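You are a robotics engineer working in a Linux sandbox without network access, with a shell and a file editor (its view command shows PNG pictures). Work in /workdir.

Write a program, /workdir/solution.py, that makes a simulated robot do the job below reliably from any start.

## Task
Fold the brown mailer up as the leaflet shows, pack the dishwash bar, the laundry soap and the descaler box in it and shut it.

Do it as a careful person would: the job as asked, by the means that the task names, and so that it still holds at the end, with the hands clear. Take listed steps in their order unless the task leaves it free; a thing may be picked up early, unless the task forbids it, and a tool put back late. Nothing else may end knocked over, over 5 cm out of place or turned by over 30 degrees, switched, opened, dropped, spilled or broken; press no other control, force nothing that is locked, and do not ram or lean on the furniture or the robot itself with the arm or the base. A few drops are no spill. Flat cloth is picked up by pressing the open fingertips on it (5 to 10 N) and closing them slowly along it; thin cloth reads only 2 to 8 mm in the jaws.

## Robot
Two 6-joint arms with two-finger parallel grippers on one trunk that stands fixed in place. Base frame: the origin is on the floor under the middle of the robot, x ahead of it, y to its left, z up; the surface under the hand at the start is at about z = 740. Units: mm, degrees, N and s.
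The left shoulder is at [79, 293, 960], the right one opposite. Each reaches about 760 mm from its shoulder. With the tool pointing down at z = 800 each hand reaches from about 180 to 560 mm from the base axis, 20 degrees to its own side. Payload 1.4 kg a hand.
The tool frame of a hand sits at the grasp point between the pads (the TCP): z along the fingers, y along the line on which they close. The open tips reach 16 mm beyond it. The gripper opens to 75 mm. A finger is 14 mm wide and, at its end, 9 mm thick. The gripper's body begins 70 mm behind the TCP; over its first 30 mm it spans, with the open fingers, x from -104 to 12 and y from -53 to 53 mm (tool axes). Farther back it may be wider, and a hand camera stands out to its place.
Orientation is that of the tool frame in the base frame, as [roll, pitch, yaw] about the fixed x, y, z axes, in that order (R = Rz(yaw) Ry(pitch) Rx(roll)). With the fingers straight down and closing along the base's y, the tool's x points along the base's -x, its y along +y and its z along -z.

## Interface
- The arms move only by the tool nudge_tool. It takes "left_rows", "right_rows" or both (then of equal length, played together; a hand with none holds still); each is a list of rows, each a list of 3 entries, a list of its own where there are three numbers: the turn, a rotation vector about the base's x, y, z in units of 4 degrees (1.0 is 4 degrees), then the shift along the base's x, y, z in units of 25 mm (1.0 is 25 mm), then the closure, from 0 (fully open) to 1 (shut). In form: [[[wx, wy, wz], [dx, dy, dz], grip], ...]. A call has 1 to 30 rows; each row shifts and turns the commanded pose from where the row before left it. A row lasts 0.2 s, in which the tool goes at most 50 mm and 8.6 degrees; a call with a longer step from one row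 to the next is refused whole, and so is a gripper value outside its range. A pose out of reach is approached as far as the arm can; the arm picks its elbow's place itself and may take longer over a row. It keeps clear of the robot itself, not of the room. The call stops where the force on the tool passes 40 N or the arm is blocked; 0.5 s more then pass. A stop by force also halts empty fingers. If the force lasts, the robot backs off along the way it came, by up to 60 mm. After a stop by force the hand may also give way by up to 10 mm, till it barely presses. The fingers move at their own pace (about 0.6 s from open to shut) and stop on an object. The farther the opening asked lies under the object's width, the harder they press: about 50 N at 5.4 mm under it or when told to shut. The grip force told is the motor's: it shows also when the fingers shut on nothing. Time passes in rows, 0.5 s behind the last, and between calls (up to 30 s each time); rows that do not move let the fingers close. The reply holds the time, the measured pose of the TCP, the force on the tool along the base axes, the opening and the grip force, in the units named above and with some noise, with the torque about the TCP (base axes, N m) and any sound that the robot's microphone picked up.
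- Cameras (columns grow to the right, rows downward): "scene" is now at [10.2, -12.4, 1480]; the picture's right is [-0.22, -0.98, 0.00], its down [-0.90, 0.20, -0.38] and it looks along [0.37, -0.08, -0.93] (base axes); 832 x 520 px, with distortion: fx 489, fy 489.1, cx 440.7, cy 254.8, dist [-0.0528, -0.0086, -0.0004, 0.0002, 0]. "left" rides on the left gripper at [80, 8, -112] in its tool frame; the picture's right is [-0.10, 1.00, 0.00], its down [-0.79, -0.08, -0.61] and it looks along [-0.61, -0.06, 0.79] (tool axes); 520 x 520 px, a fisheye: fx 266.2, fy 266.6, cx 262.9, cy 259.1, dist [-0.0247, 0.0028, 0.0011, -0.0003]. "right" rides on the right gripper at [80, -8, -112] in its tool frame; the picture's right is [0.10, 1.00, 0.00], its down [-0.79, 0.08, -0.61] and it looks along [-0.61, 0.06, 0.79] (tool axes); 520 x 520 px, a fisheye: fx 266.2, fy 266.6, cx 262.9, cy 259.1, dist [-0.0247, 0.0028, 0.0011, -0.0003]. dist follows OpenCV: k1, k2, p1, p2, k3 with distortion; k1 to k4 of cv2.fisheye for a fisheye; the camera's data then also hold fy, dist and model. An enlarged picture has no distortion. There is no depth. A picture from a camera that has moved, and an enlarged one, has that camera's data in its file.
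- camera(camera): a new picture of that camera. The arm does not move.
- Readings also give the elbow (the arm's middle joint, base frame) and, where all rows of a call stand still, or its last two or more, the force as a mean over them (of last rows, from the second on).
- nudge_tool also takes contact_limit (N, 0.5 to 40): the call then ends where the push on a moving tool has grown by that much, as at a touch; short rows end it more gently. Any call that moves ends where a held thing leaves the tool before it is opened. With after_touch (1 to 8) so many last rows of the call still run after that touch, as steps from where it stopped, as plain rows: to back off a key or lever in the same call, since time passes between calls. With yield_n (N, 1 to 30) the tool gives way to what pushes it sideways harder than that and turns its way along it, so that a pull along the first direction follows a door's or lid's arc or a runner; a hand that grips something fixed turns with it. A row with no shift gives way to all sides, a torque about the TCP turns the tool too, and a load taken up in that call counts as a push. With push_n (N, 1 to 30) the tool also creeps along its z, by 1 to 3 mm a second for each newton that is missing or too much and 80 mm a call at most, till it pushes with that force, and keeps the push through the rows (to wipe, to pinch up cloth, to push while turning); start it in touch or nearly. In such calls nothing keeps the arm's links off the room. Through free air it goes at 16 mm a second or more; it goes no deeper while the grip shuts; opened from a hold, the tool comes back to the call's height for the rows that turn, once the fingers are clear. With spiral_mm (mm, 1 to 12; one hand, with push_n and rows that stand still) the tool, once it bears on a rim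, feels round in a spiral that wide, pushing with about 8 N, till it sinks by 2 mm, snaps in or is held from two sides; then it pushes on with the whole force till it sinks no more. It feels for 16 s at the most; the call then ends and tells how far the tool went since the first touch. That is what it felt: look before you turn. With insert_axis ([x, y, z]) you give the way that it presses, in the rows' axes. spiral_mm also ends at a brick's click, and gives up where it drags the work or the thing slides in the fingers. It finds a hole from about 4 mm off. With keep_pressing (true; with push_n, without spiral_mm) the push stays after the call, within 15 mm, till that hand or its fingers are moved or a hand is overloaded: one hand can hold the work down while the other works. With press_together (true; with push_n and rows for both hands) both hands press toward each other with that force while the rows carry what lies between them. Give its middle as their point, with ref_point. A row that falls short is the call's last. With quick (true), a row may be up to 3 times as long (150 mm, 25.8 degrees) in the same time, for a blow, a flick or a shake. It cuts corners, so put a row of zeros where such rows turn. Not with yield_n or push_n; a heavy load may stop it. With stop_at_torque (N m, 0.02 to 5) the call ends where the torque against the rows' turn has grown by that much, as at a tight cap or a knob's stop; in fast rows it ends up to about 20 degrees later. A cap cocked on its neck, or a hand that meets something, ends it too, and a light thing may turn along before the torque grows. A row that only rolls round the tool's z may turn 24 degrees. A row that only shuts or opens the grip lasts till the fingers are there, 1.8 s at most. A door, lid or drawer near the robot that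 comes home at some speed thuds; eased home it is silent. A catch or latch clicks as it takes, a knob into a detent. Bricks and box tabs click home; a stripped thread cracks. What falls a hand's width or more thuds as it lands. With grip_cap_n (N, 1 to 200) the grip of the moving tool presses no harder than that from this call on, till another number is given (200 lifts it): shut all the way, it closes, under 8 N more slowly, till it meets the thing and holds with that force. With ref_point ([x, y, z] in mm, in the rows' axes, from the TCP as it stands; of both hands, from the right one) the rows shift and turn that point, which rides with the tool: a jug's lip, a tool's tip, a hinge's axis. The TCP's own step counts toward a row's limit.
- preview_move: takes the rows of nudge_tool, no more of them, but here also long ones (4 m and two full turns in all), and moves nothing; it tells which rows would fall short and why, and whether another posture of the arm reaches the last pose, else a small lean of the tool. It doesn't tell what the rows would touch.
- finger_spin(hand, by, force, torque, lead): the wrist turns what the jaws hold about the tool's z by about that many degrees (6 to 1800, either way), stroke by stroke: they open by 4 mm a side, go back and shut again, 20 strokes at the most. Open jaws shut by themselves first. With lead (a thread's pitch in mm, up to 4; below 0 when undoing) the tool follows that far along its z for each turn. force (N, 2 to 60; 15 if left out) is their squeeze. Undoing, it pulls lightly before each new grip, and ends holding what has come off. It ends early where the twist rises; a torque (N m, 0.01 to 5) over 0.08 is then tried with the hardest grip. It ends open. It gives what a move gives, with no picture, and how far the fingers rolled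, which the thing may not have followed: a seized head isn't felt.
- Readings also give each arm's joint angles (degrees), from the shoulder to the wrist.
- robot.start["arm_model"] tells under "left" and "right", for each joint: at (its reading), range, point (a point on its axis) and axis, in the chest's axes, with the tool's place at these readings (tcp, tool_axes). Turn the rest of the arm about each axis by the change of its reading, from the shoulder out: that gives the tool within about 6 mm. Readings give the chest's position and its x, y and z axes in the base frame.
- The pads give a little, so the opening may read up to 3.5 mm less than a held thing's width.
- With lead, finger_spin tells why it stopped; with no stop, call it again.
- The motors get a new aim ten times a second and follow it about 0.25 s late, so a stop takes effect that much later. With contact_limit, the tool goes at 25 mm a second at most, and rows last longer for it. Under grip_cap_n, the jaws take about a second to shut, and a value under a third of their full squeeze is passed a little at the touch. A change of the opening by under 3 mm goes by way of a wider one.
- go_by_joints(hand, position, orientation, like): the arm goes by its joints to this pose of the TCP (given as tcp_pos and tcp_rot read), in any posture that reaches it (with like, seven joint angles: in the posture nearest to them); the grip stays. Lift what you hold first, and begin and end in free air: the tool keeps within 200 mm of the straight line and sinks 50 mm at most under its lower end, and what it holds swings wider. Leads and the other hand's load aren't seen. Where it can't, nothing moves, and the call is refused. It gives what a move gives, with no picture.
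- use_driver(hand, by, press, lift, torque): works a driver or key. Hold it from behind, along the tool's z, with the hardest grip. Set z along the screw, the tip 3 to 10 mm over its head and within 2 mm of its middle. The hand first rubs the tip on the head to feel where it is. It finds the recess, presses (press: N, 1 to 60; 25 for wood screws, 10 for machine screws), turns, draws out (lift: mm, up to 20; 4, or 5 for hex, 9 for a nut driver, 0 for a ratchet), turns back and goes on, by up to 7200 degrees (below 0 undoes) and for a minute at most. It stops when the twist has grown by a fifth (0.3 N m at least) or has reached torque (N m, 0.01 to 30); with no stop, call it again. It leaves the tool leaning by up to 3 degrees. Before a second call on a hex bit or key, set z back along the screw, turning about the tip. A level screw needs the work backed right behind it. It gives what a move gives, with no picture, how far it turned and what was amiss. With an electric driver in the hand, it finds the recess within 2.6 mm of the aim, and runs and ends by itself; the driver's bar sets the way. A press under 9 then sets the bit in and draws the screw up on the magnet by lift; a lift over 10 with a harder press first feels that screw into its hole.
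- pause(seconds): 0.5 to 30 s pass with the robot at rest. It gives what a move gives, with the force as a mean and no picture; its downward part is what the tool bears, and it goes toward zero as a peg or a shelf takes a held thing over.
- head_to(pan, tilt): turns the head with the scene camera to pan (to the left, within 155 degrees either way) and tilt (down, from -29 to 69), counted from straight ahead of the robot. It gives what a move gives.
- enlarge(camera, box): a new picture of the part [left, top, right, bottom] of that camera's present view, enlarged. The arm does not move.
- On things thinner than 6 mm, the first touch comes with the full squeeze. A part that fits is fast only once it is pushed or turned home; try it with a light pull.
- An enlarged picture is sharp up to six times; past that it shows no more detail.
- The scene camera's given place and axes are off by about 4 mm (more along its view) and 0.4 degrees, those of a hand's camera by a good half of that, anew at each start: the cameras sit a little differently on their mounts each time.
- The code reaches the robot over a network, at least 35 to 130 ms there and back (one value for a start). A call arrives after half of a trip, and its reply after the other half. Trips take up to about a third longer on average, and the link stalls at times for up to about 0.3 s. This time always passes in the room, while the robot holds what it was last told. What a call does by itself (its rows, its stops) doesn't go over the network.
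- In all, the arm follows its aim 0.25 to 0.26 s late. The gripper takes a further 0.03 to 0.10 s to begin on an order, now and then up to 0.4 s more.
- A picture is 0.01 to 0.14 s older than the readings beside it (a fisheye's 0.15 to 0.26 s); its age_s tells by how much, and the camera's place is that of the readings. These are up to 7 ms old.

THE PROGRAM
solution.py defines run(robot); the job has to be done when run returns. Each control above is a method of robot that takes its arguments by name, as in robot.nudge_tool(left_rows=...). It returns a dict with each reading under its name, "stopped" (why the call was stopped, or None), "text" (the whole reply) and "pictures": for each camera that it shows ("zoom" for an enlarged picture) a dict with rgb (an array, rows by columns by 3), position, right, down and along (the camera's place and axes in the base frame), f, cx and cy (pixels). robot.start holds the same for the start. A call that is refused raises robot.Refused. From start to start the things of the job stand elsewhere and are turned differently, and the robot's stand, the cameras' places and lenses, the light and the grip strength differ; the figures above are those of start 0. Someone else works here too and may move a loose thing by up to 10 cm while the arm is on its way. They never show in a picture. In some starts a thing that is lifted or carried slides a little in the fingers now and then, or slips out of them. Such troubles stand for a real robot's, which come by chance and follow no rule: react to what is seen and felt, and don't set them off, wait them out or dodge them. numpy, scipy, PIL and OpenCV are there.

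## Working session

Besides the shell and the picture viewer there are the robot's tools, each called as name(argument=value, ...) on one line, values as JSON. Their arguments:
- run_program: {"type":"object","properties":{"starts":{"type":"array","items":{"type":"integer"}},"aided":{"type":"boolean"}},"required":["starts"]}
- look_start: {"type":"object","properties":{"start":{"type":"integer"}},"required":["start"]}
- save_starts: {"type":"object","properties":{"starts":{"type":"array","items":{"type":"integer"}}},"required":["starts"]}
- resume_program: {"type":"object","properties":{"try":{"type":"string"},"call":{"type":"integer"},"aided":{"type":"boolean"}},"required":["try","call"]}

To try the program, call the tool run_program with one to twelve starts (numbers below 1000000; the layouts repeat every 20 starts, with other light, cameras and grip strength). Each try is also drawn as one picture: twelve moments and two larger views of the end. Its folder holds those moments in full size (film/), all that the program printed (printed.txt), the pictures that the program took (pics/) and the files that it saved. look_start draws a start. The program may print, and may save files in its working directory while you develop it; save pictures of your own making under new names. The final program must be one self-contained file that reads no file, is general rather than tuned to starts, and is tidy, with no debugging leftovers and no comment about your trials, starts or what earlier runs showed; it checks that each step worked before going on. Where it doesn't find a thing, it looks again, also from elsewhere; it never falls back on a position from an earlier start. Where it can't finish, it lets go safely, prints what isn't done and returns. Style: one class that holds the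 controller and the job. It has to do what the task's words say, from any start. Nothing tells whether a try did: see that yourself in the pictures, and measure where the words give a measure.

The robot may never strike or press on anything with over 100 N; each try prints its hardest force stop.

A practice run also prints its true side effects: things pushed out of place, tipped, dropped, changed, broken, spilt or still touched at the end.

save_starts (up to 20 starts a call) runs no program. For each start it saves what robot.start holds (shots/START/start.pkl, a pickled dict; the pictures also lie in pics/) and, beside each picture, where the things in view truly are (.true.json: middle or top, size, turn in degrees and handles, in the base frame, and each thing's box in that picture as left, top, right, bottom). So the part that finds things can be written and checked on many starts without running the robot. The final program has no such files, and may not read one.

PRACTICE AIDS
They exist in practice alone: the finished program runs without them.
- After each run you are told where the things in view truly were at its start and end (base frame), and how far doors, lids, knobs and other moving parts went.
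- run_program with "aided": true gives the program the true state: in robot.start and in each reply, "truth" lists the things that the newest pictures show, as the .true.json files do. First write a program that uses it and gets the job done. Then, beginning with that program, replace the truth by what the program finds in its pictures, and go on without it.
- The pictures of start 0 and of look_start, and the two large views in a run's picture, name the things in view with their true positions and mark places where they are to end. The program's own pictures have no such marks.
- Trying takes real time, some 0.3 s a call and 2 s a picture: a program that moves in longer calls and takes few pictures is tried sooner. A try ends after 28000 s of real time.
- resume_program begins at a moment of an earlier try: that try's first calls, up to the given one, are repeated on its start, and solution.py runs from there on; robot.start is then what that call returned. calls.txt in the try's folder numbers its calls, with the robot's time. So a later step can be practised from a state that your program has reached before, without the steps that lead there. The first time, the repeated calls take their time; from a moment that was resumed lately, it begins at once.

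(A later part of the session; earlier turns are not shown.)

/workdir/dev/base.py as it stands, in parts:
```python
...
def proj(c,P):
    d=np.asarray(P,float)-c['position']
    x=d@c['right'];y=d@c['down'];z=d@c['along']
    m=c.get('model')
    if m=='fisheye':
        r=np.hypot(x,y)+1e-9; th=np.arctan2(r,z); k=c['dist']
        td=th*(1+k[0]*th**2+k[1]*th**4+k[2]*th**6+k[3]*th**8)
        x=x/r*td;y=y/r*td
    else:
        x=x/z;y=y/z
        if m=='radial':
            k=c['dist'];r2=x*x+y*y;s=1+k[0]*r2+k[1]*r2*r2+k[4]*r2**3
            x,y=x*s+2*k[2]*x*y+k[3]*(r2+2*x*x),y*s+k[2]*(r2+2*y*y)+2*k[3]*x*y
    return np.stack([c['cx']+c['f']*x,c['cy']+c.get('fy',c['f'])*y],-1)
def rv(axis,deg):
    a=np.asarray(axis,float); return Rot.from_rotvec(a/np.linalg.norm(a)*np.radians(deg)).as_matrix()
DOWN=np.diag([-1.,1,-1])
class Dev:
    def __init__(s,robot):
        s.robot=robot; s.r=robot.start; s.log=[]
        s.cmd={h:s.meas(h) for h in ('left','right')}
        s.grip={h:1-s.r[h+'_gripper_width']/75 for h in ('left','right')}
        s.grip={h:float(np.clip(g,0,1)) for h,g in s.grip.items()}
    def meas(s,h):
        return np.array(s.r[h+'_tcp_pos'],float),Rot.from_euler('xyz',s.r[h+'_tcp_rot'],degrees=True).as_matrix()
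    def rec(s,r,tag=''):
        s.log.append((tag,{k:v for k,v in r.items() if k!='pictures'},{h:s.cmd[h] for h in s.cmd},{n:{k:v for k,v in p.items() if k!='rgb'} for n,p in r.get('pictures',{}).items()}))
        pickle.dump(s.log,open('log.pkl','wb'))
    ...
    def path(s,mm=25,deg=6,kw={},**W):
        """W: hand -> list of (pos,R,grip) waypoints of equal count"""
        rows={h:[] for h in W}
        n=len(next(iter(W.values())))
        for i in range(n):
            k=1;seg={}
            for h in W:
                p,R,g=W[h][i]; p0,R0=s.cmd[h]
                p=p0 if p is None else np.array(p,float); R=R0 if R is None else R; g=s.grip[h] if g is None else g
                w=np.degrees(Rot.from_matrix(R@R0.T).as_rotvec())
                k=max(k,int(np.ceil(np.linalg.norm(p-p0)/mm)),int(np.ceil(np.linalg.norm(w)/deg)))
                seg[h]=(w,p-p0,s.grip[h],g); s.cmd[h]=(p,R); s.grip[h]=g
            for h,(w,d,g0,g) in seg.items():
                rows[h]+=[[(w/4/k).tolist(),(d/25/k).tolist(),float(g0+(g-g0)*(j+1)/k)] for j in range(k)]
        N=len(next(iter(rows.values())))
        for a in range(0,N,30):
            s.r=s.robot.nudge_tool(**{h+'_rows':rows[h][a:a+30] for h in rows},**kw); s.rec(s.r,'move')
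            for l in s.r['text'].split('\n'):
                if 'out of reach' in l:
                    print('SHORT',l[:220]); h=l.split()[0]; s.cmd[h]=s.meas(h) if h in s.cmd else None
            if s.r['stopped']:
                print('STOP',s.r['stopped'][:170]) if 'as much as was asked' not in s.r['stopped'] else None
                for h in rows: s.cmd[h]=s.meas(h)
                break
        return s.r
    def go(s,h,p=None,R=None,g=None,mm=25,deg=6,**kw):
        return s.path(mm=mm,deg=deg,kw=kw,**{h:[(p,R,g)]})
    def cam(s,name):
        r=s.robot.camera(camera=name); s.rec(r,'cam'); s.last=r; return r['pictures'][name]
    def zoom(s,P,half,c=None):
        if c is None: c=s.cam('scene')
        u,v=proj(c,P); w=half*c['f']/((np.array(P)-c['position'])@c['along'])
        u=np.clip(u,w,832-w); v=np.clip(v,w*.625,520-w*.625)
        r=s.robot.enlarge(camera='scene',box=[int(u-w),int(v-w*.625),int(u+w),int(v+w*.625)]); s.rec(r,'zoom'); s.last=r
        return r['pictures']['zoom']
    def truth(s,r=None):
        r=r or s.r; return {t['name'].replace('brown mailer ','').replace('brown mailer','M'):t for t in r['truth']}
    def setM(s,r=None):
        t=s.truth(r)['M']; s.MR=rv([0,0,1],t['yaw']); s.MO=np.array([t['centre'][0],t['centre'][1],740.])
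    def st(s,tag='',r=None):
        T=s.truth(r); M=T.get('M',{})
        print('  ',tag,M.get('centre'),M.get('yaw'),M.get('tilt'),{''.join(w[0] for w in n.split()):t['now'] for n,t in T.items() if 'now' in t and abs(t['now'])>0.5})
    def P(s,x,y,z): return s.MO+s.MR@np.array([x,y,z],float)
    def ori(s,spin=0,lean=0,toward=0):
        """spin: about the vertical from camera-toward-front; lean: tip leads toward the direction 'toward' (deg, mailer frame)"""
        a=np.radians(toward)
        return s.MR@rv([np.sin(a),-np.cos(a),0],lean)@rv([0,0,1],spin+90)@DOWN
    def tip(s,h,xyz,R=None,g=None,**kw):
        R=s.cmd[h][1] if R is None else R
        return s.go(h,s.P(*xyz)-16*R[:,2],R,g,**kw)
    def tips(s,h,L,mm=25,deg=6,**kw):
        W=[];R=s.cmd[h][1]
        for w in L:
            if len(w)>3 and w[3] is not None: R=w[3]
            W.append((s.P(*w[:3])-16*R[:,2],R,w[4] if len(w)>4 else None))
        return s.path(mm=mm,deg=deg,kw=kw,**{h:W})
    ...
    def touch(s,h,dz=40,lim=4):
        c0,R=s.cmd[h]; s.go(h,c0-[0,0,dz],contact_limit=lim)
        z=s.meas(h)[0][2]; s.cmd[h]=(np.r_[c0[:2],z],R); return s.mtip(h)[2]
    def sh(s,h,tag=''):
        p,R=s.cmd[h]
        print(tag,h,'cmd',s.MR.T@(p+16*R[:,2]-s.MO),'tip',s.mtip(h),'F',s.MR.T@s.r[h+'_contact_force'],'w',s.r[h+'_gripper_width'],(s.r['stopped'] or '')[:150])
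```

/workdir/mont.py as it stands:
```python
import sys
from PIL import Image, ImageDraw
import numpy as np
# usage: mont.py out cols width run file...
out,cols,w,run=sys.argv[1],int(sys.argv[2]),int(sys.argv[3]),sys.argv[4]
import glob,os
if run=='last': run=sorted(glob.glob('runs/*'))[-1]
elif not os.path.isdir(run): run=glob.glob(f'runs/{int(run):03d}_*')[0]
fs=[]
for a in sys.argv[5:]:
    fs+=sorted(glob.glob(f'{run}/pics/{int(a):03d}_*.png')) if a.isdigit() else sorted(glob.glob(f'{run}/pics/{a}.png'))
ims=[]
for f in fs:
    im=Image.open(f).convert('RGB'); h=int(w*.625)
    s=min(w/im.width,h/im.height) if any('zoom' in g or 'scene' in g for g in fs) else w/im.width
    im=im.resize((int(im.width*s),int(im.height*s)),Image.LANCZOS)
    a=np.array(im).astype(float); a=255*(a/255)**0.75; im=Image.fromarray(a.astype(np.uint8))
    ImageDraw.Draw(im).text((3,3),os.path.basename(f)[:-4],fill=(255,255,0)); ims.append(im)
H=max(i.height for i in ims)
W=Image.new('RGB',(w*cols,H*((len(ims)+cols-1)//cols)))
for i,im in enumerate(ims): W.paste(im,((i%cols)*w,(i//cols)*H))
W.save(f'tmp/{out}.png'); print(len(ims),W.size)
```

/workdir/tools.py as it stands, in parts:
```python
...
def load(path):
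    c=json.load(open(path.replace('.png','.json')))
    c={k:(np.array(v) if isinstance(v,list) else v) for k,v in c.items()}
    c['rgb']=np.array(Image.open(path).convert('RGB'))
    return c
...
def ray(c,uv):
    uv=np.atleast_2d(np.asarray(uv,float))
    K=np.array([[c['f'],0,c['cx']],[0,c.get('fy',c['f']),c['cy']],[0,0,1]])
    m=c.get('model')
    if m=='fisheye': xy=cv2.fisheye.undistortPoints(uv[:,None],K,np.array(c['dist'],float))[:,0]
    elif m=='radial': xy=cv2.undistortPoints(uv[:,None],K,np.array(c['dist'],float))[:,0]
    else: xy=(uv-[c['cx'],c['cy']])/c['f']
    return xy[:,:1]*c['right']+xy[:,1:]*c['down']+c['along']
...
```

run_program(starts=[12], aided=true)

```text
start 12: the program ran to its end; ended at 75 s after 29 calls; force stops 0; side effects: parcel is still touched; picture: runs/006_start12/film.png
truly, at the start (base frame, mm): brown mailer middle [376.0, -54.0, 741.0], turned -97.0 degrees; dishwash bar middle [590.0, 147.0, 752.0], turned 8.0 degrees; brown mailer inside top [380.0, -55.0, 743.0], turned -97.0 degrees; laundry soap middle [572.0, 230.0, 752.0], turned 12.0 degrees; descaler box middle [555.0, 313.0, 752.0], turned 15.0 degrees; bath cleaner card middle [296.0, 624.0, 778.0], turned -90.0 degrees; shelf divider middle [360.0, 447.0, 775.0], turned 0.0 degrees; floor wash card middle [296.0, 736.0, 778.0], turned -90.0 degrees; shelf divider middle [410.0, 447.0, 775.0], turned 0.0 degrees; brown mailer front wall middle [279.0, -42.0, 741.0], turned to 0.0 degrees (shut 90.0, open 0.0); brown mailer right front ear middle [263.0, -175.0, 741.0], turned to -0.0 degrees (shut 90.0, open 0.0); shelf divider middle [460.0, 447.0, 775.0], turned 0.0 degrees; card holder middle [295.0, 792.0, 750.0], turned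 -90.0 degrees; divider holder middle [460.0, 447.0, 750.0], turned -90.0 degrees; brown mailer right outer wall middle [358.0, -193.0, 741.0], turned to 0.0 degrees (shut 90.0, open 0.0); brown mailer left front ear middle [298.0, 92.0, 741.0], turned to -0.0 degrees (shut 90.0, open 0.0)
truly, at the end (base frame, mm): brown mailer middle [376.0, -55.0, 741.0], turned -97.0 degrees; dishwash bar middle [590.0, 147.0, 752.0], turned 8.0 degrees; brown mailer inside top [380.0, -55.0, 743.0], turned -97.0 degrees; laundry soap middle [572.0, 230.0, 752.0], turned 12.0 degrees; descaler box middle [555.0, 313.0, 752.0], turned 15.0 degrees; brown mailer left outer wall middle [394.0, 84.0, 741.0], turned to 0.0 degrees (shut 90.0, open 0.0); brown mailer left back ear middle [490.0, 67.0, 741.0], turned to 0.0 degrees (shut 90.0, open 0.0); brown mailer front wall middle [279.0, -42.0, 742.0], turned to 0.0 degrees (shut 90.0, open 0.0); brown mailer left wall top middle [399.0, 119.0, 742.0], turned to -0.0 degrees (shut 90.0, open 0.0); brown mailer back wall middle [474.0, -67.0, 741.0], turned to 0.0 degrees (shut 90.0, open 0.0); brown mailer right front ear middle [263.0, -176.0, 742.0], turned to -0.0 degrees (shut 90.0, open 0.0); brown mailer left inner wall middle [403.0, 153.0, 742.0], turned to -0.0 degrees (shut 90.0, open 0.0); brown mailer left front ear middle [298.0, 91.0, 741.0], turned to 0.0 degrees (shut 90.0, open 0.0); brown mailer right outer wall middle [358.0, -194.0, 742.0], turned to 0.0 degrees (shut 90.0, open 0.0); brown mailer left lid wing middle [586.0, 40.0, 741.0], turned to 0.0 degrees (shut 90.0, open 0.0); brown mailer right wall top middle [354.0, -228.0, 742.0], turned to -0.0 degrees (shut 90.0, open 0.0)
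truly, parts that move: brown mailer front wall turns from 90 (shut) to 0 (open) degrees: 0 at the start, 0 to 0 on the way, 0 at the end; brown mailer right front ear turns from 90 (shut) to 0 (open) degrees: -0 at the start, -0 to -0 on the way, -0 at the end; brown mailer right outer wall turns from 90 (shut) to 0 (open) degrees: 0 at the start, 0 to 0 on the way, 0 at the end; brown mailer left front ear turns from 90 (shut) to 0 (open) degrees: -0 at the start, -0 to -0 on the way, 0 at the end; brown mailer right inner wall turns from 90 (shut) to 0 (open) degrees: 0 at the start, 0 to 0 on the way, 0 at the end; brown mailer right wall top turns from 90 (shut) to 0 (open) degrees: 0 at the start, 0 to 0 on the way, -0 at the end; brown mailer right back ear turns from 90 (shut) to 0 (open) degrees: 0 at the start, 0 to 0 on the way, 0 at the end; brown mailer left outer wall turns from 90 (shut) to 0 (open) degrees: 0 at the start, 0 to 0 on the way, 0 at the end
 left cmd [-75.   35.    3.9] tip [-73.6  35.2   4. ] F [-0.4  1.1 -1. ] w 0.0 stopped in row 4 (left hand): the force on the tool changed by as much as was asked; the commanded pose now lies on the row's line, as far along as th
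 left cmd [-75.  35.  -1.] tip [-72.5  35.    3. ] F [-1.3  2.9  4.8] w 0.0 
SHORT right hand out of reach, approached as far as the arm can: row 12 (row 12: the arm would meet the robot's body; short by 4.0 mm and 1.0 degrees)
 right cmd [  70.5 -142.2   45.3] tip [  70.5 -142.2   45.3] F [ 1.3 -1.   1.9] w 0.0 
 right t 16.9 pos [ 221.3 -107.2  800.5] err [0. 0. 0.] rerr [0. 0. 0.] F [-1.2, -1.2, 1.9] w 0.0 q [48.7, -1.9, 0.0, 154.0, 14.0, 102.2, 108.1] 
SHORT right hand out of reach, approached as far as the arm can: row 1 (row 1: the arm would meet the robot's body; short by 25.0 mm and 0.0 degrees)
 right cmd [  70.5 -142.2   45.3] tip [  70.6 -142.4   45.3] F [-0.4  0.3 -0.7] w 0.0 
SHORT right hand out of reach, approached as far as the arm can: row 1 (row 1: the arm would meet the robot's body; short by 22.0 mm and 0.0 degrees)
 right cmd [  50.  -120.    44.8] tip [  50.5 -120.    44.8] F [ 3.1 -1.6  0.2] w 0.0 
    [376.0, -54.0, 741.0] -97.0 0 {}
 right cmd [  50.  -115.4   63.1] tip [  50.7 -115.3   61.7] F [-0.3 -0.6 -1.4] w 0.0 
   nopic [376.0, -54.0, 741.0] -97.0 0 {}
   pic [376.0, -54.0, 741.0] -97.0 0 {}
 right cmd [  50.  -101.    74.2] tip [  50.5 -100.4   72.8] F [-1.1 -0.7 -1.9] w 0.0 
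   at 40 [376.0, -54.0, 741.0] -97.0 0 {}
   pic [376.0, -54.0, 741.0] -97.0 0 {}
   back [376.0, -55.0, 741.0] -97.0 0 {}
 right cmd [ 50.  -85.5  86.1] tip [ 50.1 -84.6  85.9] F [ 1.1 -1.4  0. ] w 0.0 
   at 65 [376.0, -55.0, 741.0] -97.0 0 {}
   back [376.0, -55.0, 741.0] -97.0 0 {}
 right cmd [ 50.  -66.5  90.3] tip [ 50.6 -66.5  89.3] F [ 1.1 -0.4 -0.2] w 0.0 
   at 90 [376.0, -55.0, 741.0] -97.0 0 {}
   pic [376.0, -55.0, 741.0] -97.0 0 {}
   back [376.0, -55.0, 741.0] -97.0 0 {}
 right cmd [ 50.  -47.5  86.1] tip [ 51.3 -48.2  85.2] F [ 1.1 -1.6  0.5] w 0.0 
   at 115 [376.0, -55.0, 741.0] -97.0 0 {}
   back [376.0, -55.0, 741.0] -97.0 0 {}
 right cmd [ 50.  -32.   74.2] tip [ 51.2 -32.1  74.1] F [ 0.4 -1.9  0.4] w 0.0 
   at 140 [376.0, -55.0, 741.0] -97.0 0 {}
   pic [376.0, -55.0, 741.0] -97.0 0 {}
   back [376.0, -55.0, 741.0] -97.0 0 {}
   pic [376.0, -55.0, 741.0] -97.0 0 {}
   pause [376.0, -55.0, 741.0] -97.0 0 {}
   pause [376.0, -55.0, 741.0] -97.0 0 {}
```

```bash
cd /workdir; python3 mont.py a 3 600 last '*zoom'
```

```text
6 (1800, 746)
```

View /workdir/tmp/a.png

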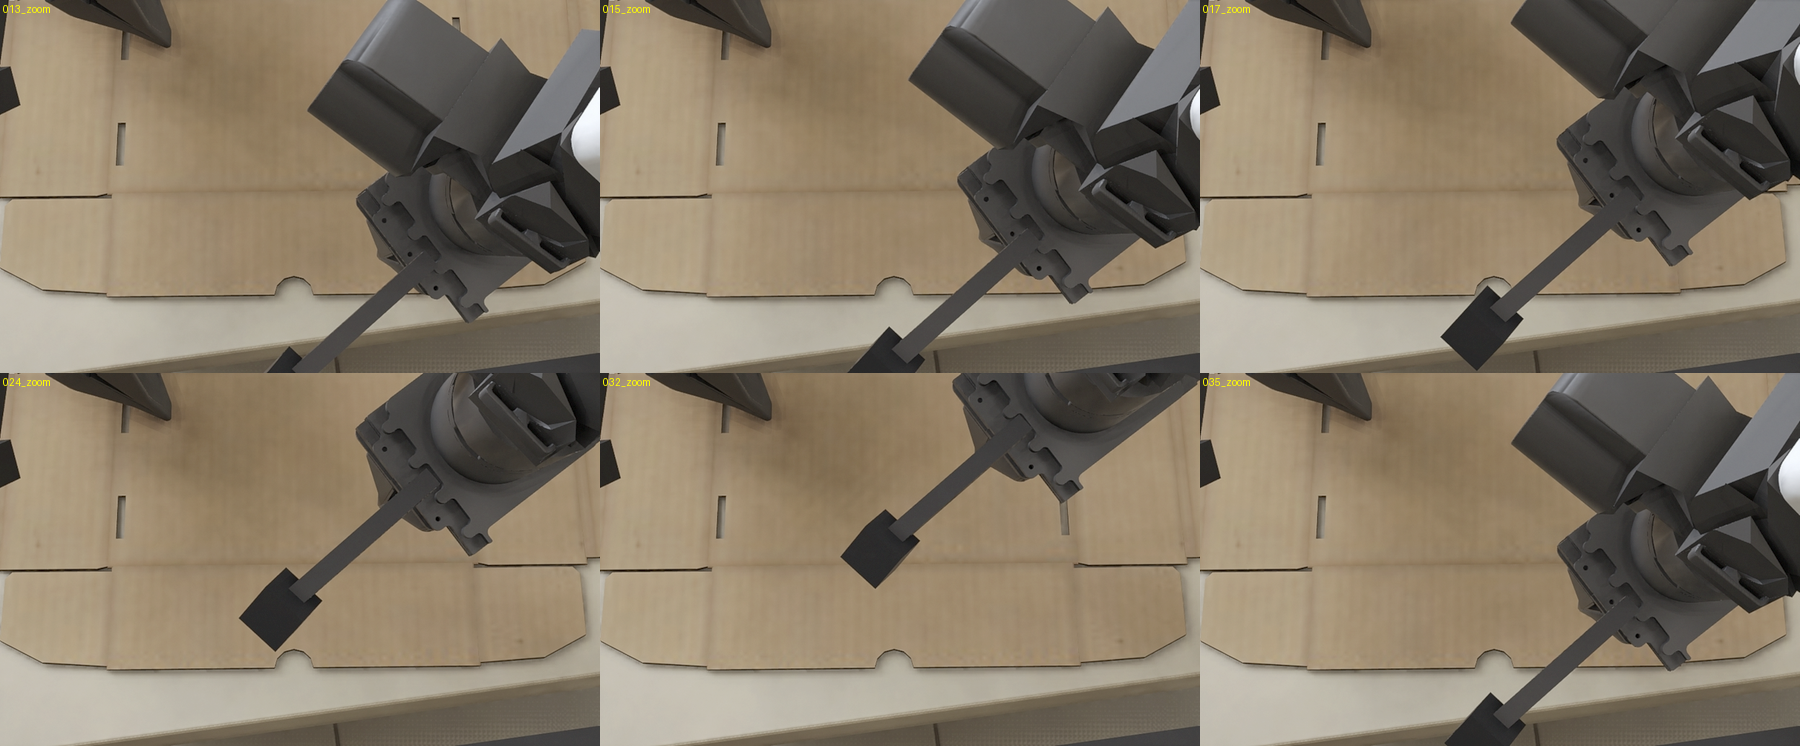

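```bash
cd /workdir; cat > dev/e3.py <<'E'
import time
def run(robot):
    d=Dev(robot); d.MR=rv([0,0,1],-90); d.MO=np.array([0,0,740.])
    d.go('left',[300,480,1000]); d.go('right',[400,-150,900])
    out=[]
    def pv(h,W):
        rows=[];p0,R0=d.cmd[h]
        for p,R in W:
            rows.append([(np.degrees(Rot.from_matrix(R@R0.T).as_rotvec())/4).tolist(),((np.array(p)-p0)/25).tolist(),1]); p0,R0=np.array(p,float),R
        try: r=robot.preview_move(**{h+'_rows':rows})
        except robot.Refused as e: return 'REF '+str(e)
        return r['text']
    t0=time.time()
    for spin in (0,45,90,135,-45,-75):
      for lean,tow in ((0,0),(25,90),(25,-90)):
        for z in (745,790,860):
            R=d.ori(spin,lean,tow)
            W=[(np.array([x,-200,z])-16*R[:,2],R) for x in [400]+list(range(380,60,-20))]
            t=pv('right',W); out.append((spin,lean,tow,z,W,t))
            if len(out)<4: print(spin,lean,tow,z,t)
    print(time.time()-t0)
    pickle.dump(out,open('pv.pkl','wb'))
    d.go('right',[300,-200,800],d.ori(0,0,0)); d.cam('right')
    d.go('right',[330,-200,790],d.ori(0,35,-90)); d.cam('right')
E
cat dev/base.py dev/e3.py > solution.py
```

```text
(no output)
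```

run_program(starts=[12])

```text
start 12: the program ran to its end; ended at 12 s after 60 calls; force stops 0; side effects: none; picture: runs/007_start12/film.png
truly, at the start (base frame, mm): brown mailer middle [376.0, -54.0, 741.0], turned -97.0 degrees; dishwash bar middle [590.0, 147.0, 752.0], turned 8.0 degrees; brown mailer inside top [380.0, -55.0, 743.0], turned -97.0 degrees; laundry soap middle [572.0, 230.0, 752.0], turned 12.0 degrees; descaler box middle [555.0, 313.0, 752.0], turned 15.0 degrees; bath cleaner card middle [296.0, 624.0, 778.0], turned -90.0 degrees; shelf divider middle [360.0, 447.0, 775.0], turned 0.0 degrees; floor wash card middle [296.0, 736.0, 778.0], turned -90.0 degrees; shelf divider middle [410.0, 447.0, 775.0], turned 0.0 degrees; brown mailer front wall middle [279.0, -42.0, 741.0], turned to 0.0 degrees (shut 90.0, open 0.0); brown mailer right front ear middle [263.0, -175.0, 741.0], turned to -0.0 degrees (shut 90.0, open 0.0); shelf divider middle [460.0, 447.0, 775.0], turned 0.0 degrees; card holder middle [295.0, 792.0, 750.0], turned -90.0 degrees; divider holder middle [460.0, 447.0, 750.0], turned -90.0 degrees; brown mailer right outer wall middle [358.0, -193.0, 741.0], turned to 0.0 degrees (shut 90.0, open 0.0); brown mailer left front ear middle [298.0, 92.0, 741.0], turned to -0.0 degrees (shut 90.0, open 0.0)
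truly, at the end (base frame, mm): brown mailer middle [376.0, -54.0, 741.0], turned -97.0 degrees; dishwash bar middle [590.0, 147.0, 752.0], turned 8.0 degrees; brown mailer inside top [380.0, -55.0, 743.0], turned -97.0 degrees; laundry soap middle [572.0, 230.0, 752.0], turned 12.0 degrees; descaler box middle [555.0, 313.0, 752.0], turned 15.0 degrees; brown mailer right outer wall middle [358.0, -193.0, 741.0], turned to 0.0 degrees (shut 90.0, open 0.0); brown mailer right wall top middle [354.0, -228.0, 741.0], turned to 0.0 degrees (shut 90.0, open 0.0); brown mailer right inner wall middle [350.0, -262.0, 741.0], turned to 0.0 degrees (shut 90.0, open 0.0); brown mailer right front ear middle [263.0, -175.0, 741.0], turned to -0.0 degrees (shut 90.0, open 0.0); brown mailer right back ear middle [455.0, -200.0, 741.0], turned to 0.0 degrees (shut 90.0, open 0.0); brown mailer front wall middle [279.0, -42.0, 741.0], turned to 0.0 degrees (shut 90.0, open 0.0); brown mailer back wall middle [474.0, -67.0, 741.0], turned to -0.0 degrees (shut 90.0, open 0.0); brown mailer right lid wing middle [555.0, -199.0, 741.0], turned to 0.0 degrees (shut 90.0, open 0.0); shelf divider middle [360.0, 447.0, 775.0], turned 0.0 degrees; shelf divider middle [410.0, 447.0, 775.0], turned 0.0 degrees; bath cleaner card middle [296.0, 624.0, 778.0], turned -90.0 degrees
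truly, parts that move: brown mailer front wall turns from 90 (shut) to 0 (open) degrees: 0 at the start, 0 to 0 on the way, 0 at the end; brown mailer right front ear turns from 90 (shut) to 0 (open) degrees: -0 at the start, -0 to -0 on the way, -0 at the end; brown mailer right outer wall turns from 90 (shut) to 0 (open) degrees: 0 at the start, 0 to 0 on the way, 0 at the end; brown mailer left front ear turns from 90 (shut) to 0 (open) degrees: -0 at the start, -0 to -0 on the way, -0 at the end; brown mailer right wall top turns from 90 (shut) to 0 (open) degrees: 0 at the start, 0 to 0 on the way, 0 at the end; brown mailer right back ear turns from 90 (shut) to 0 (open) degrees: 0 at the start, 0 to 0 on the way, 0 at the end; brown mailer back wall turns from 90 (shut) to 0 (open) degrees: -0 at the start, -0 to -0 on the way, -0 at the end; brown mailer right inner wall turns from 90 (shut) to 0 (open) degrees: 0 at the start, 0 to 0 on the way, 0 at the end
0 0 0 745 right hand would fall short: row 12, 13, 14, 15, 16, 17 (row 12: the arm would meet the robot's body; short by 11.0 mm and 0.0 degrees; no clear posture reaches the last pose from here)
0 0 0 790 right hand would fall short: row 13, 14, 15, 16, 17 (row 13: the arm would meet the robot's body; short by 13.0 mm and 0.0 degrees; no clear posture reaches the last pose from here)
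0 0 0 860 right hand would fall short: row 14, 16, 17 (row 14: the arm would meet the robot's body; short by 12.0 mm and 0.0 degrees; no clear posture reaches the last pose from here)
14.732013940811157
```

```bash
cd /workdir; python3 mont.py a 3 520 last '00[1-9]*right' '0[1-9]*right'; python3 - <<'E'
import pickle,glob,re
for s,l,t,z,W,tx in pickle.load(open(sorted(glob.glob('/workdir/runs/*'))[-1]+'/pv.pkl','rb')):
    m=re.search(r'row (\d+): ([^;]*); short by ([\d.]+) mm and ([\d.]+)',tx)
    print(s,l,t,z,(400-20*(int(m[1])-1)+float(m[3]),m[2][-22:],m[4]) if m else tx[:100])
E
```

```text
2 (1560, 520)
0 0 0 745 (191.0, " meet the robot's body", '0.0')
0 0 0 790 (173.0, " meet the robot's body", '0.0')
0 0 0 860 (152.0, " meet the robot's body", '0.0')
0 25 90 745 (316.0, " meet the robot's body", '0.0')
0 25 90 790 (249.0, " meet the robot's body", '0.0')
0 25 90 860 (172.0, " meet the robot's body", '0.0')
0 25 -90 745 (151.0, " meet the robot's body", '0.0')
0 25 -90 790 (170.0, " meet the robot's body", '0.0')
0 25 -90 860 (412.0, '(1 is at the shoulder)', '6.0')
45 0 0 745 (215.0, " meet the robot's body", '0.0')
45 0 0 790 (215.0, " meet the robot's body", '0.0')
45 0 0 860 (188.0, " meet the robot's body", '0.0')
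45 25 90 745 (289.0, " meet the robot's body", '0.0')
45 25 90 790 (244.0, " meet the robot's body", '0.0')
45 25 90 860 (244.0, " meet the robot's body", '0.0')
45 25 -90 745 (191.0, " meet the robot's body", '0.0')
45 25 -90 790 (199.0, " meet the robot's body", '0.0')
45 25 -90 860 (410.0, '(1 is at the shoulder)', '10.0')
90 0 0 745 (229.0, " meet the robot's body", '0.0')
90 0 0 790 (229.0, " meet the robot's body", '0.0')
90 0 0 860 (184.0, " meet the robot's body", '0.0')
90 25 90 745 (270.0, " meet the robot's body", '0.0')
90 25 90 790 (256.0, " meet the robot's body", '0.0')
90 25 90 860 (216.0, " meet the robot's body", '0.0')
90 25 -90 745 (203.0, " meet the robot's body", '0.0')
90 25 -90 790 (207.0, " meet the robot's body", '0.0')
90 25 -90 860 (407.0, '(1 is at the shoulder)', '11.0')
135 0 0 745 (278.0, " meet the robot's body", '0.0')
135 0 0 790 (278.0, " meet the robot's body", '0.0')
135 0 0 860 (172.0, " meet the robot's body", '0.0')
135 25 90 745 (304.0, " meet the robot's body", '0.0')
135 25 90 790 (302.0, " meet the robot's body", '0.0')
135 25 90 860 (246.0, " meet the robot's body", '0.0')
135 25 -90 745 (240.0, " meet the robot's body", '0.0')
135 25 -90 790 (220.0, " meet the robot's body", '0.0')
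135 25 -90 860 (145.0, " meet the robot's body", '0.0')
-45 0 0 745 (215.0, " meet the robot's body", '0.0')
-45 0 0 790 (215.0, " meet the robot's body", '0.0')
-45 0 0 860 (146.0, " meet the robot's body", '0.0')
-45 25 90 745 (301.0, " meet the robot's body", '0.0')
-45 25 90 790 (244.0, " meet the robot's body", '0.0')
-45 25 90 860 (208.0, " meet the robot's body", '0.0')
-45 25 -90 745 (191.0, " meet the robot's body", '0.0')
-45 25 -90 790 (199.0, " meet the robot's body", '0.0')
-45 25 -90 860 (409.0, '(1 is at the shoulder)', '8.0')
-75 0 0 745 (229.0, " meet the robot's body", '0.0')
-75 0 0 790 (229.0, " meet the robot's body", '0.0')
-75 0 0 860 (198.0, " meet the robot's body", '0.0')
-75 25 90 745 (266.0, " meet the robot's body", '0.0')
-75 25 90 790 (256.0, " meet the robot's body", '0.0')
-75 25 90 860 (216.0, " meet the robot's body", '0.0')
-75 25 -90 745 (202.0, " meet the robot's body", '0.0')
-75 25 -90 790 (207.0, " meet the robot's body", '0.0')
-75 25 -90 860 (403.0, '(1 is at the shoulder)', '4.0')
```

View /workdir/tmp/a.png

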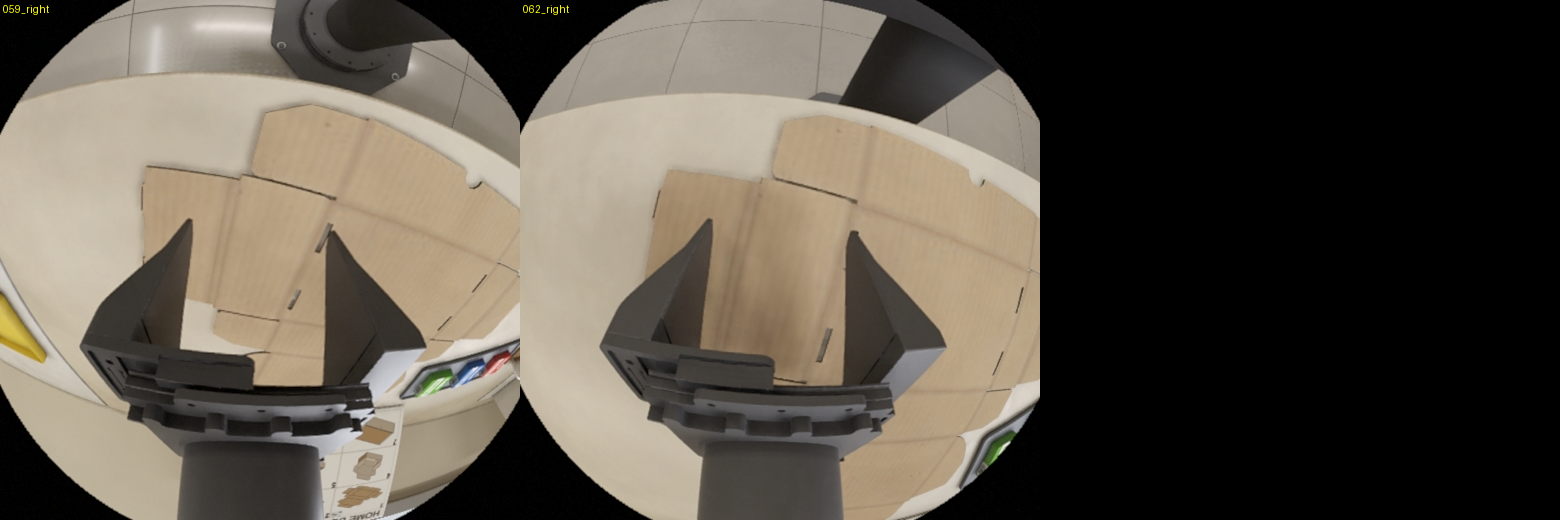

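```bash
cd /workdir; python3 - <<'E'
import sys; sys.path.insert(0,'/workdir')
from tools import *
c=load('/workdir/shots/1/pics/000_right.png')
g=c['rgb'].astype(int).sum(2)
for u in (200,260,320):
    col=g[:60,u]; v=np.argmax(np.diff(col)); d=ray(c,[(u,v+.5)])[0]
    for z in range(780,900,10):
        x=c['position'][0]+d[0]*(z-c['position'][2])/d[2]; print(z,round(x),round(10+.247*(1480-z)),end=' | ')
    print()
s=open('dev/base.py').read()
s=s.replace("s.cmd[h]=s.meas(h) if h in s.cmd else None","s.cmd[h]=s.meas(h)\n                    if s.strict: raise SystemExit")
s=s.replace("class Dev:\n","class Dev:\n    strict=True\n").replace("raise SystemExit","raise Short")
s=s.replace("class Dev:","class Short(Exception): pass\nclass Dev:")
open('dev/base.py','w').write(s)
E
cat > dev/e2.py <<'E'
def run(robot):
    d=Dev(robot); d.setM()
    robot.head_to(pan=-15,tilt=62)
    d.go('right',[400,-300,900],None,1)
    d.tip('left',(-60,0,40),d.ori(0,30,0),1)
    z=d.touch('left',80); d.tip('left',(-60,0,z-6)); d.sh('left')
    c=d.cam('scene')
    d.tip('right',(185,92,25),d.ori(0,30,180))
    z=d.touch('right',50); d.sh('right')
    d.tip('right',(156,92,z-.5),mm=5); d.sh('right'); d.st()
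    d.zoom(d.P(130,80,20),130,c)
    def arc(a,r=51): return (105+r*np.cos(np.radians(a)),92,z+r*np.sin(np.radians(a)))
    d.tips('right',[arc(a) for a in (5,10,15,20)]); d.sh('right'); d.st('nopic')
    d.zoom(d.P(130,80,20),130,c); d.st('pic',d.last)
    if abs(d.truth(d.last)['right back ear']['now'])>5:
      for A in (20,40,65,90,115,140):
        d.tips('right',[arc(a,45) for a in np.arange(20,A+1,10)]+[arc(A,45)]); d.sh('right'); d.st(f'at {A}')
        if A in(90,140): d.zoom(d.P(130,80,20),130,c); d.st('pic',d.last)
        d.tips('right',[arc(a,45) for a in np.arange(A,9,-10)]); d.st('back')
      for t in (3,10):
        d.r=robot.pause(seconds=t); d.st('pause')
    d.tips('right',[(190,92,30),(260,0,25)])
    z=d.touch('right',50); d.sh('right')
    d.tip('right',(228,0,z-.5),mm=5); d.sh('right'); d.st()
    def arc(a,r=51): return (178+r*np.cos(np.radians(a)),0,z+r*np.sin(np.radians(a)))
    d.tips('right',[arc(a) for a in (5,10,15,20)]); d.sh('right'); d.st('nopic')
    d.zoom(d.P(160,0,20),130,c); d.st('pic',d.last)
    d.tips('right',[arc(a) for a in (30,40,50,60)]); d.sh('right'); d.st('nopic')
    d.zoom(d.P(160,0,20),130,c); d.st('pic',d.last)
E
cat dev/base.py dev/e2.py > solution.py
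```

```text
780 157 183 | 790 159 180 | 800 162 178 | 810 164 175 | 820 167 173 | 830 169 171 | 840 172 168 | 850 174 166 | 860 177 163 | 870 179 161 | 880 182 158 | 890 184 156 | 
780 159 183 | 790 162 180 | 800 164 178 | 810 167 175 | 820 169 173 | 830 172 171 | 840 174 168 | 850 176 166 | 860 179 163 | 870 181 161 | 880 184 158 | 890 186 156 | 
780 163 183 | 790 165 180 | 800 168 178 | 810 170 175 | 820 172 173 | 830 175 171 | 840 177 168 | 850 179 166 | 860 182 163 | 870 184 161 | 880 186 158 | 890 189 156 | 
```

run_program(starts=[12], aided=true)

```text
start 12: the program ran to its end; ended at 30 s after 19 calls; force stops 0; side effects: parcel is still touched; picture: runs/008_start12/film.png
truly, at the start (base frame, mm): brown mailer middle [376.0, -54.0, 741.0], turned -97.0 degrees; dishwash bar middle [590.0, 147.0, 752.0], turned 8.0 degrees; brown mailer inside top [380.0, -55.0, 743.0], turned -97.0 degrees; laundry soap middle [572.0, 230.0, 752.0], turned 12.0 degrees; descaler box middle [555.0, 313.0, 752.0], turned 15.0 degrees; bath cleaner card middle [296.0, 624.0, 778.0], turned -90.0 degrees; shelf divider middle [360.0, 447.0, 775.0], turned 0.0 degrees; floor wash card middle [296.0, 736.0, 778.0], turned -90.0 degrees; shelf divider middle [410.0, 447.0, 775.0], turned 0.0 degrees; brown mailer front wall middle [279.0, -42.0, 741.0], turned to 0.0 degrees (shut 90.0, open 0.0); brown mailer right front ear middle [263.0, -175.0, 741.0], turned to -0.0 degrees (shut 90.0, open 0.0); shelf divider middle [460.0, 447.0, 775.0], turned 0.0 degrees; card holder middle [295.0, 792.0, 750.0], turned -90.0 degrees; divider holder middle [460.0, 447.0, 750.0], turned -90.0 degrees; brown mailer right outer wall middle [358.0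, -193.0, 741.0], turned to 0.0 degrees (shut 90.0, open 0.0); brown mailer left front ear middle [298.0, 92.0, 741.0], turned to -0.0 degrees (shut 90.0, open 0.0)
truly, at the end (base frame, mm): brown mailer middle [376.0, -55.0, 741.0], turned -97.0 degrees; dishwash bar middle [590.0, 147.0, 752.0], turned 8.0 degrees; brown mailer inside top [380.0, -56.0, 743.0], turned -97.0 degrees; laundry soap middle [572.0, 230.0, 752.0], turned 12.0 degrees; descaler box middle [555.0, 313.0, 752.0], turned 15.0 degrees; brown mailer right inner wall middle [350.0, -263.0, 742.0], turned to -0.0 degrees (shut 90.0, open 0.0); brown mailer right wall top middle [354.0, -229.0, 742.0], turned to -0.0 degrees (shut 90.0, open 0.0); brown mailer left outer wall middle [394.0, 83.0, 742.0], turned to 0.0 degrees (shut 90.0, open 0.0); brown mailer right outer wall middle [358.0, -194.0, 742.0], turned to 0.0 degrees (shut 90.0, open 0.0); brown mailer left wall top middle [398.0, 118.0, 742.0], turned to -0.0 degrees (shut 90.0, open 0.0); brown mailer left front ear middle [297.0, 91.0, 742.0], turned to 0.0 degrees (shut 90.0, open 0.0); brown mailer front wall middle [279.0, -43.0, 742.0], turned to 0.0 degrees (shut 90.0, open 0.0); brown mailer left back ear middle [489.0, 66.0, 742.0], turned to 0.0 degrees (shut 90.0, open 0.0); brown mailer back wall middle [473.0, -68.0, 741.0], turned to -0.0 degrees (shut 90.0, open 0.0); brown mailer right front ear middle [263.0, -177.0, 742.0], turned to -0.0 degrees (shut 90.0, open 0.0); brown mailer right back ear middle [455.0, -201.0, 742.0], turned to 0.0 degrees (shut 90.0, open 0.0)
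truly, parts that move: brown mailer front wall turns from 90 (shut) to 0 (open) degrees: 0 at the start, 0 to 0 on the way, 0 at the end; brown mailer right front ear turns from 90 (shut) to 0 (open) degrees: -0 at the start, -0 to -0 on the way, -0 at the end; brown mailer right outer wall turns from 90 (shut) to 0 (open) degrees: 0 at the start, 0 to 0 on the way, 0 at the end; brown mailer left front ear turns from 90 (shut) to 0 (open) degrees: -0 at the start, -0 to -0 on the way, 0 at the end; brown mailer right inner wall turns from 90 (shut) to 0 (open) degrees: 0 at the start, 0 to 0 on the way, -0 at the end; brown mailer right wall top turns from 90 (shut) to 0 (open) degrees: 0 at the start, 0 to 0 on the way, -0 at the end; brown mailer right back ear turns from 90 (shut) to 0 (open) degrees: 0 at the start, 0 to 0 on the way, 0 at the end; brown mailer right lid wing turns from 90 (shut) to 0 (open) degrees: 0 at the start, 0 to 0 on the way, 0 at the end
 left cmd [-60.   -0.   -2.3] tip [-59.2   0.    2. ] F [-3.7 -2.9  7.7] w 0.0 
 right cmd [185.   92.    5.9] tip [186.2  91.5   5.9] F [ 0.2 -0.5 -0.4] w 0.0 stopped in row 2 (right hand): the force on the tool changed by as much as was asked; the commanded pose now lies on the row's line, as far along as t
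 right cmd [156.   92.    5.4] tip [180.8  89.9   3.4] F [15.6  2.2 15.9] w 0.0 
    [376.0, -55.0, 741.0] -97.0 0 {}
 right cmd [152.9  92.   23.4] tip [154.8  91.4  19.8] F [-0.3  0.6 -0.7] w 0.0 
   nopic [376.0, -55.0, 741.0] -97.0 0 {}
   pic [376.0, -55.0, 741.0] -97.0 0 {}
 right cmd [260.    0.    5.8] tip [259.6  -1.3   5.9] F [-0.1  0.5 -0.4] w 0.0 stopped in row 2 (right hand): the force on the tool changed by as much as was asked; the commanded pose now lies on the row's line, as far along as t
 right cmd [228.   -0.    5.4] tip [250.6  -2.3   3.4] F [17.   1.2 20.8] w 0.0 
    [376.0, -55.0, 741.0] -97.0 0 {}
 right cmd [225.9   0.   23.3] tip [229.   -0.8  21. ] F [ 0.5  1.2 -1.8] w 0.0 
   nopic [376.0, -55.0, 741.0] -97.0 0 {}
   pic [376.0, -55.0, 741.0] -97.0 0 {}
 right cmd [203.5   0.   50. ] tip [205.8   0.6  48.7] F [ 0.7  1.6 -0.6] w 0.0 
   nopic [376.0, -55.0, 741.0] -97.0 0 {}
   pic [376.0, -55.0, 741.0] -97.0 0 {}
```

```bash
cd /workdir; python3 mont.py a 3 600 last '*zoom'
```

```text
4 (1800, 746)
```

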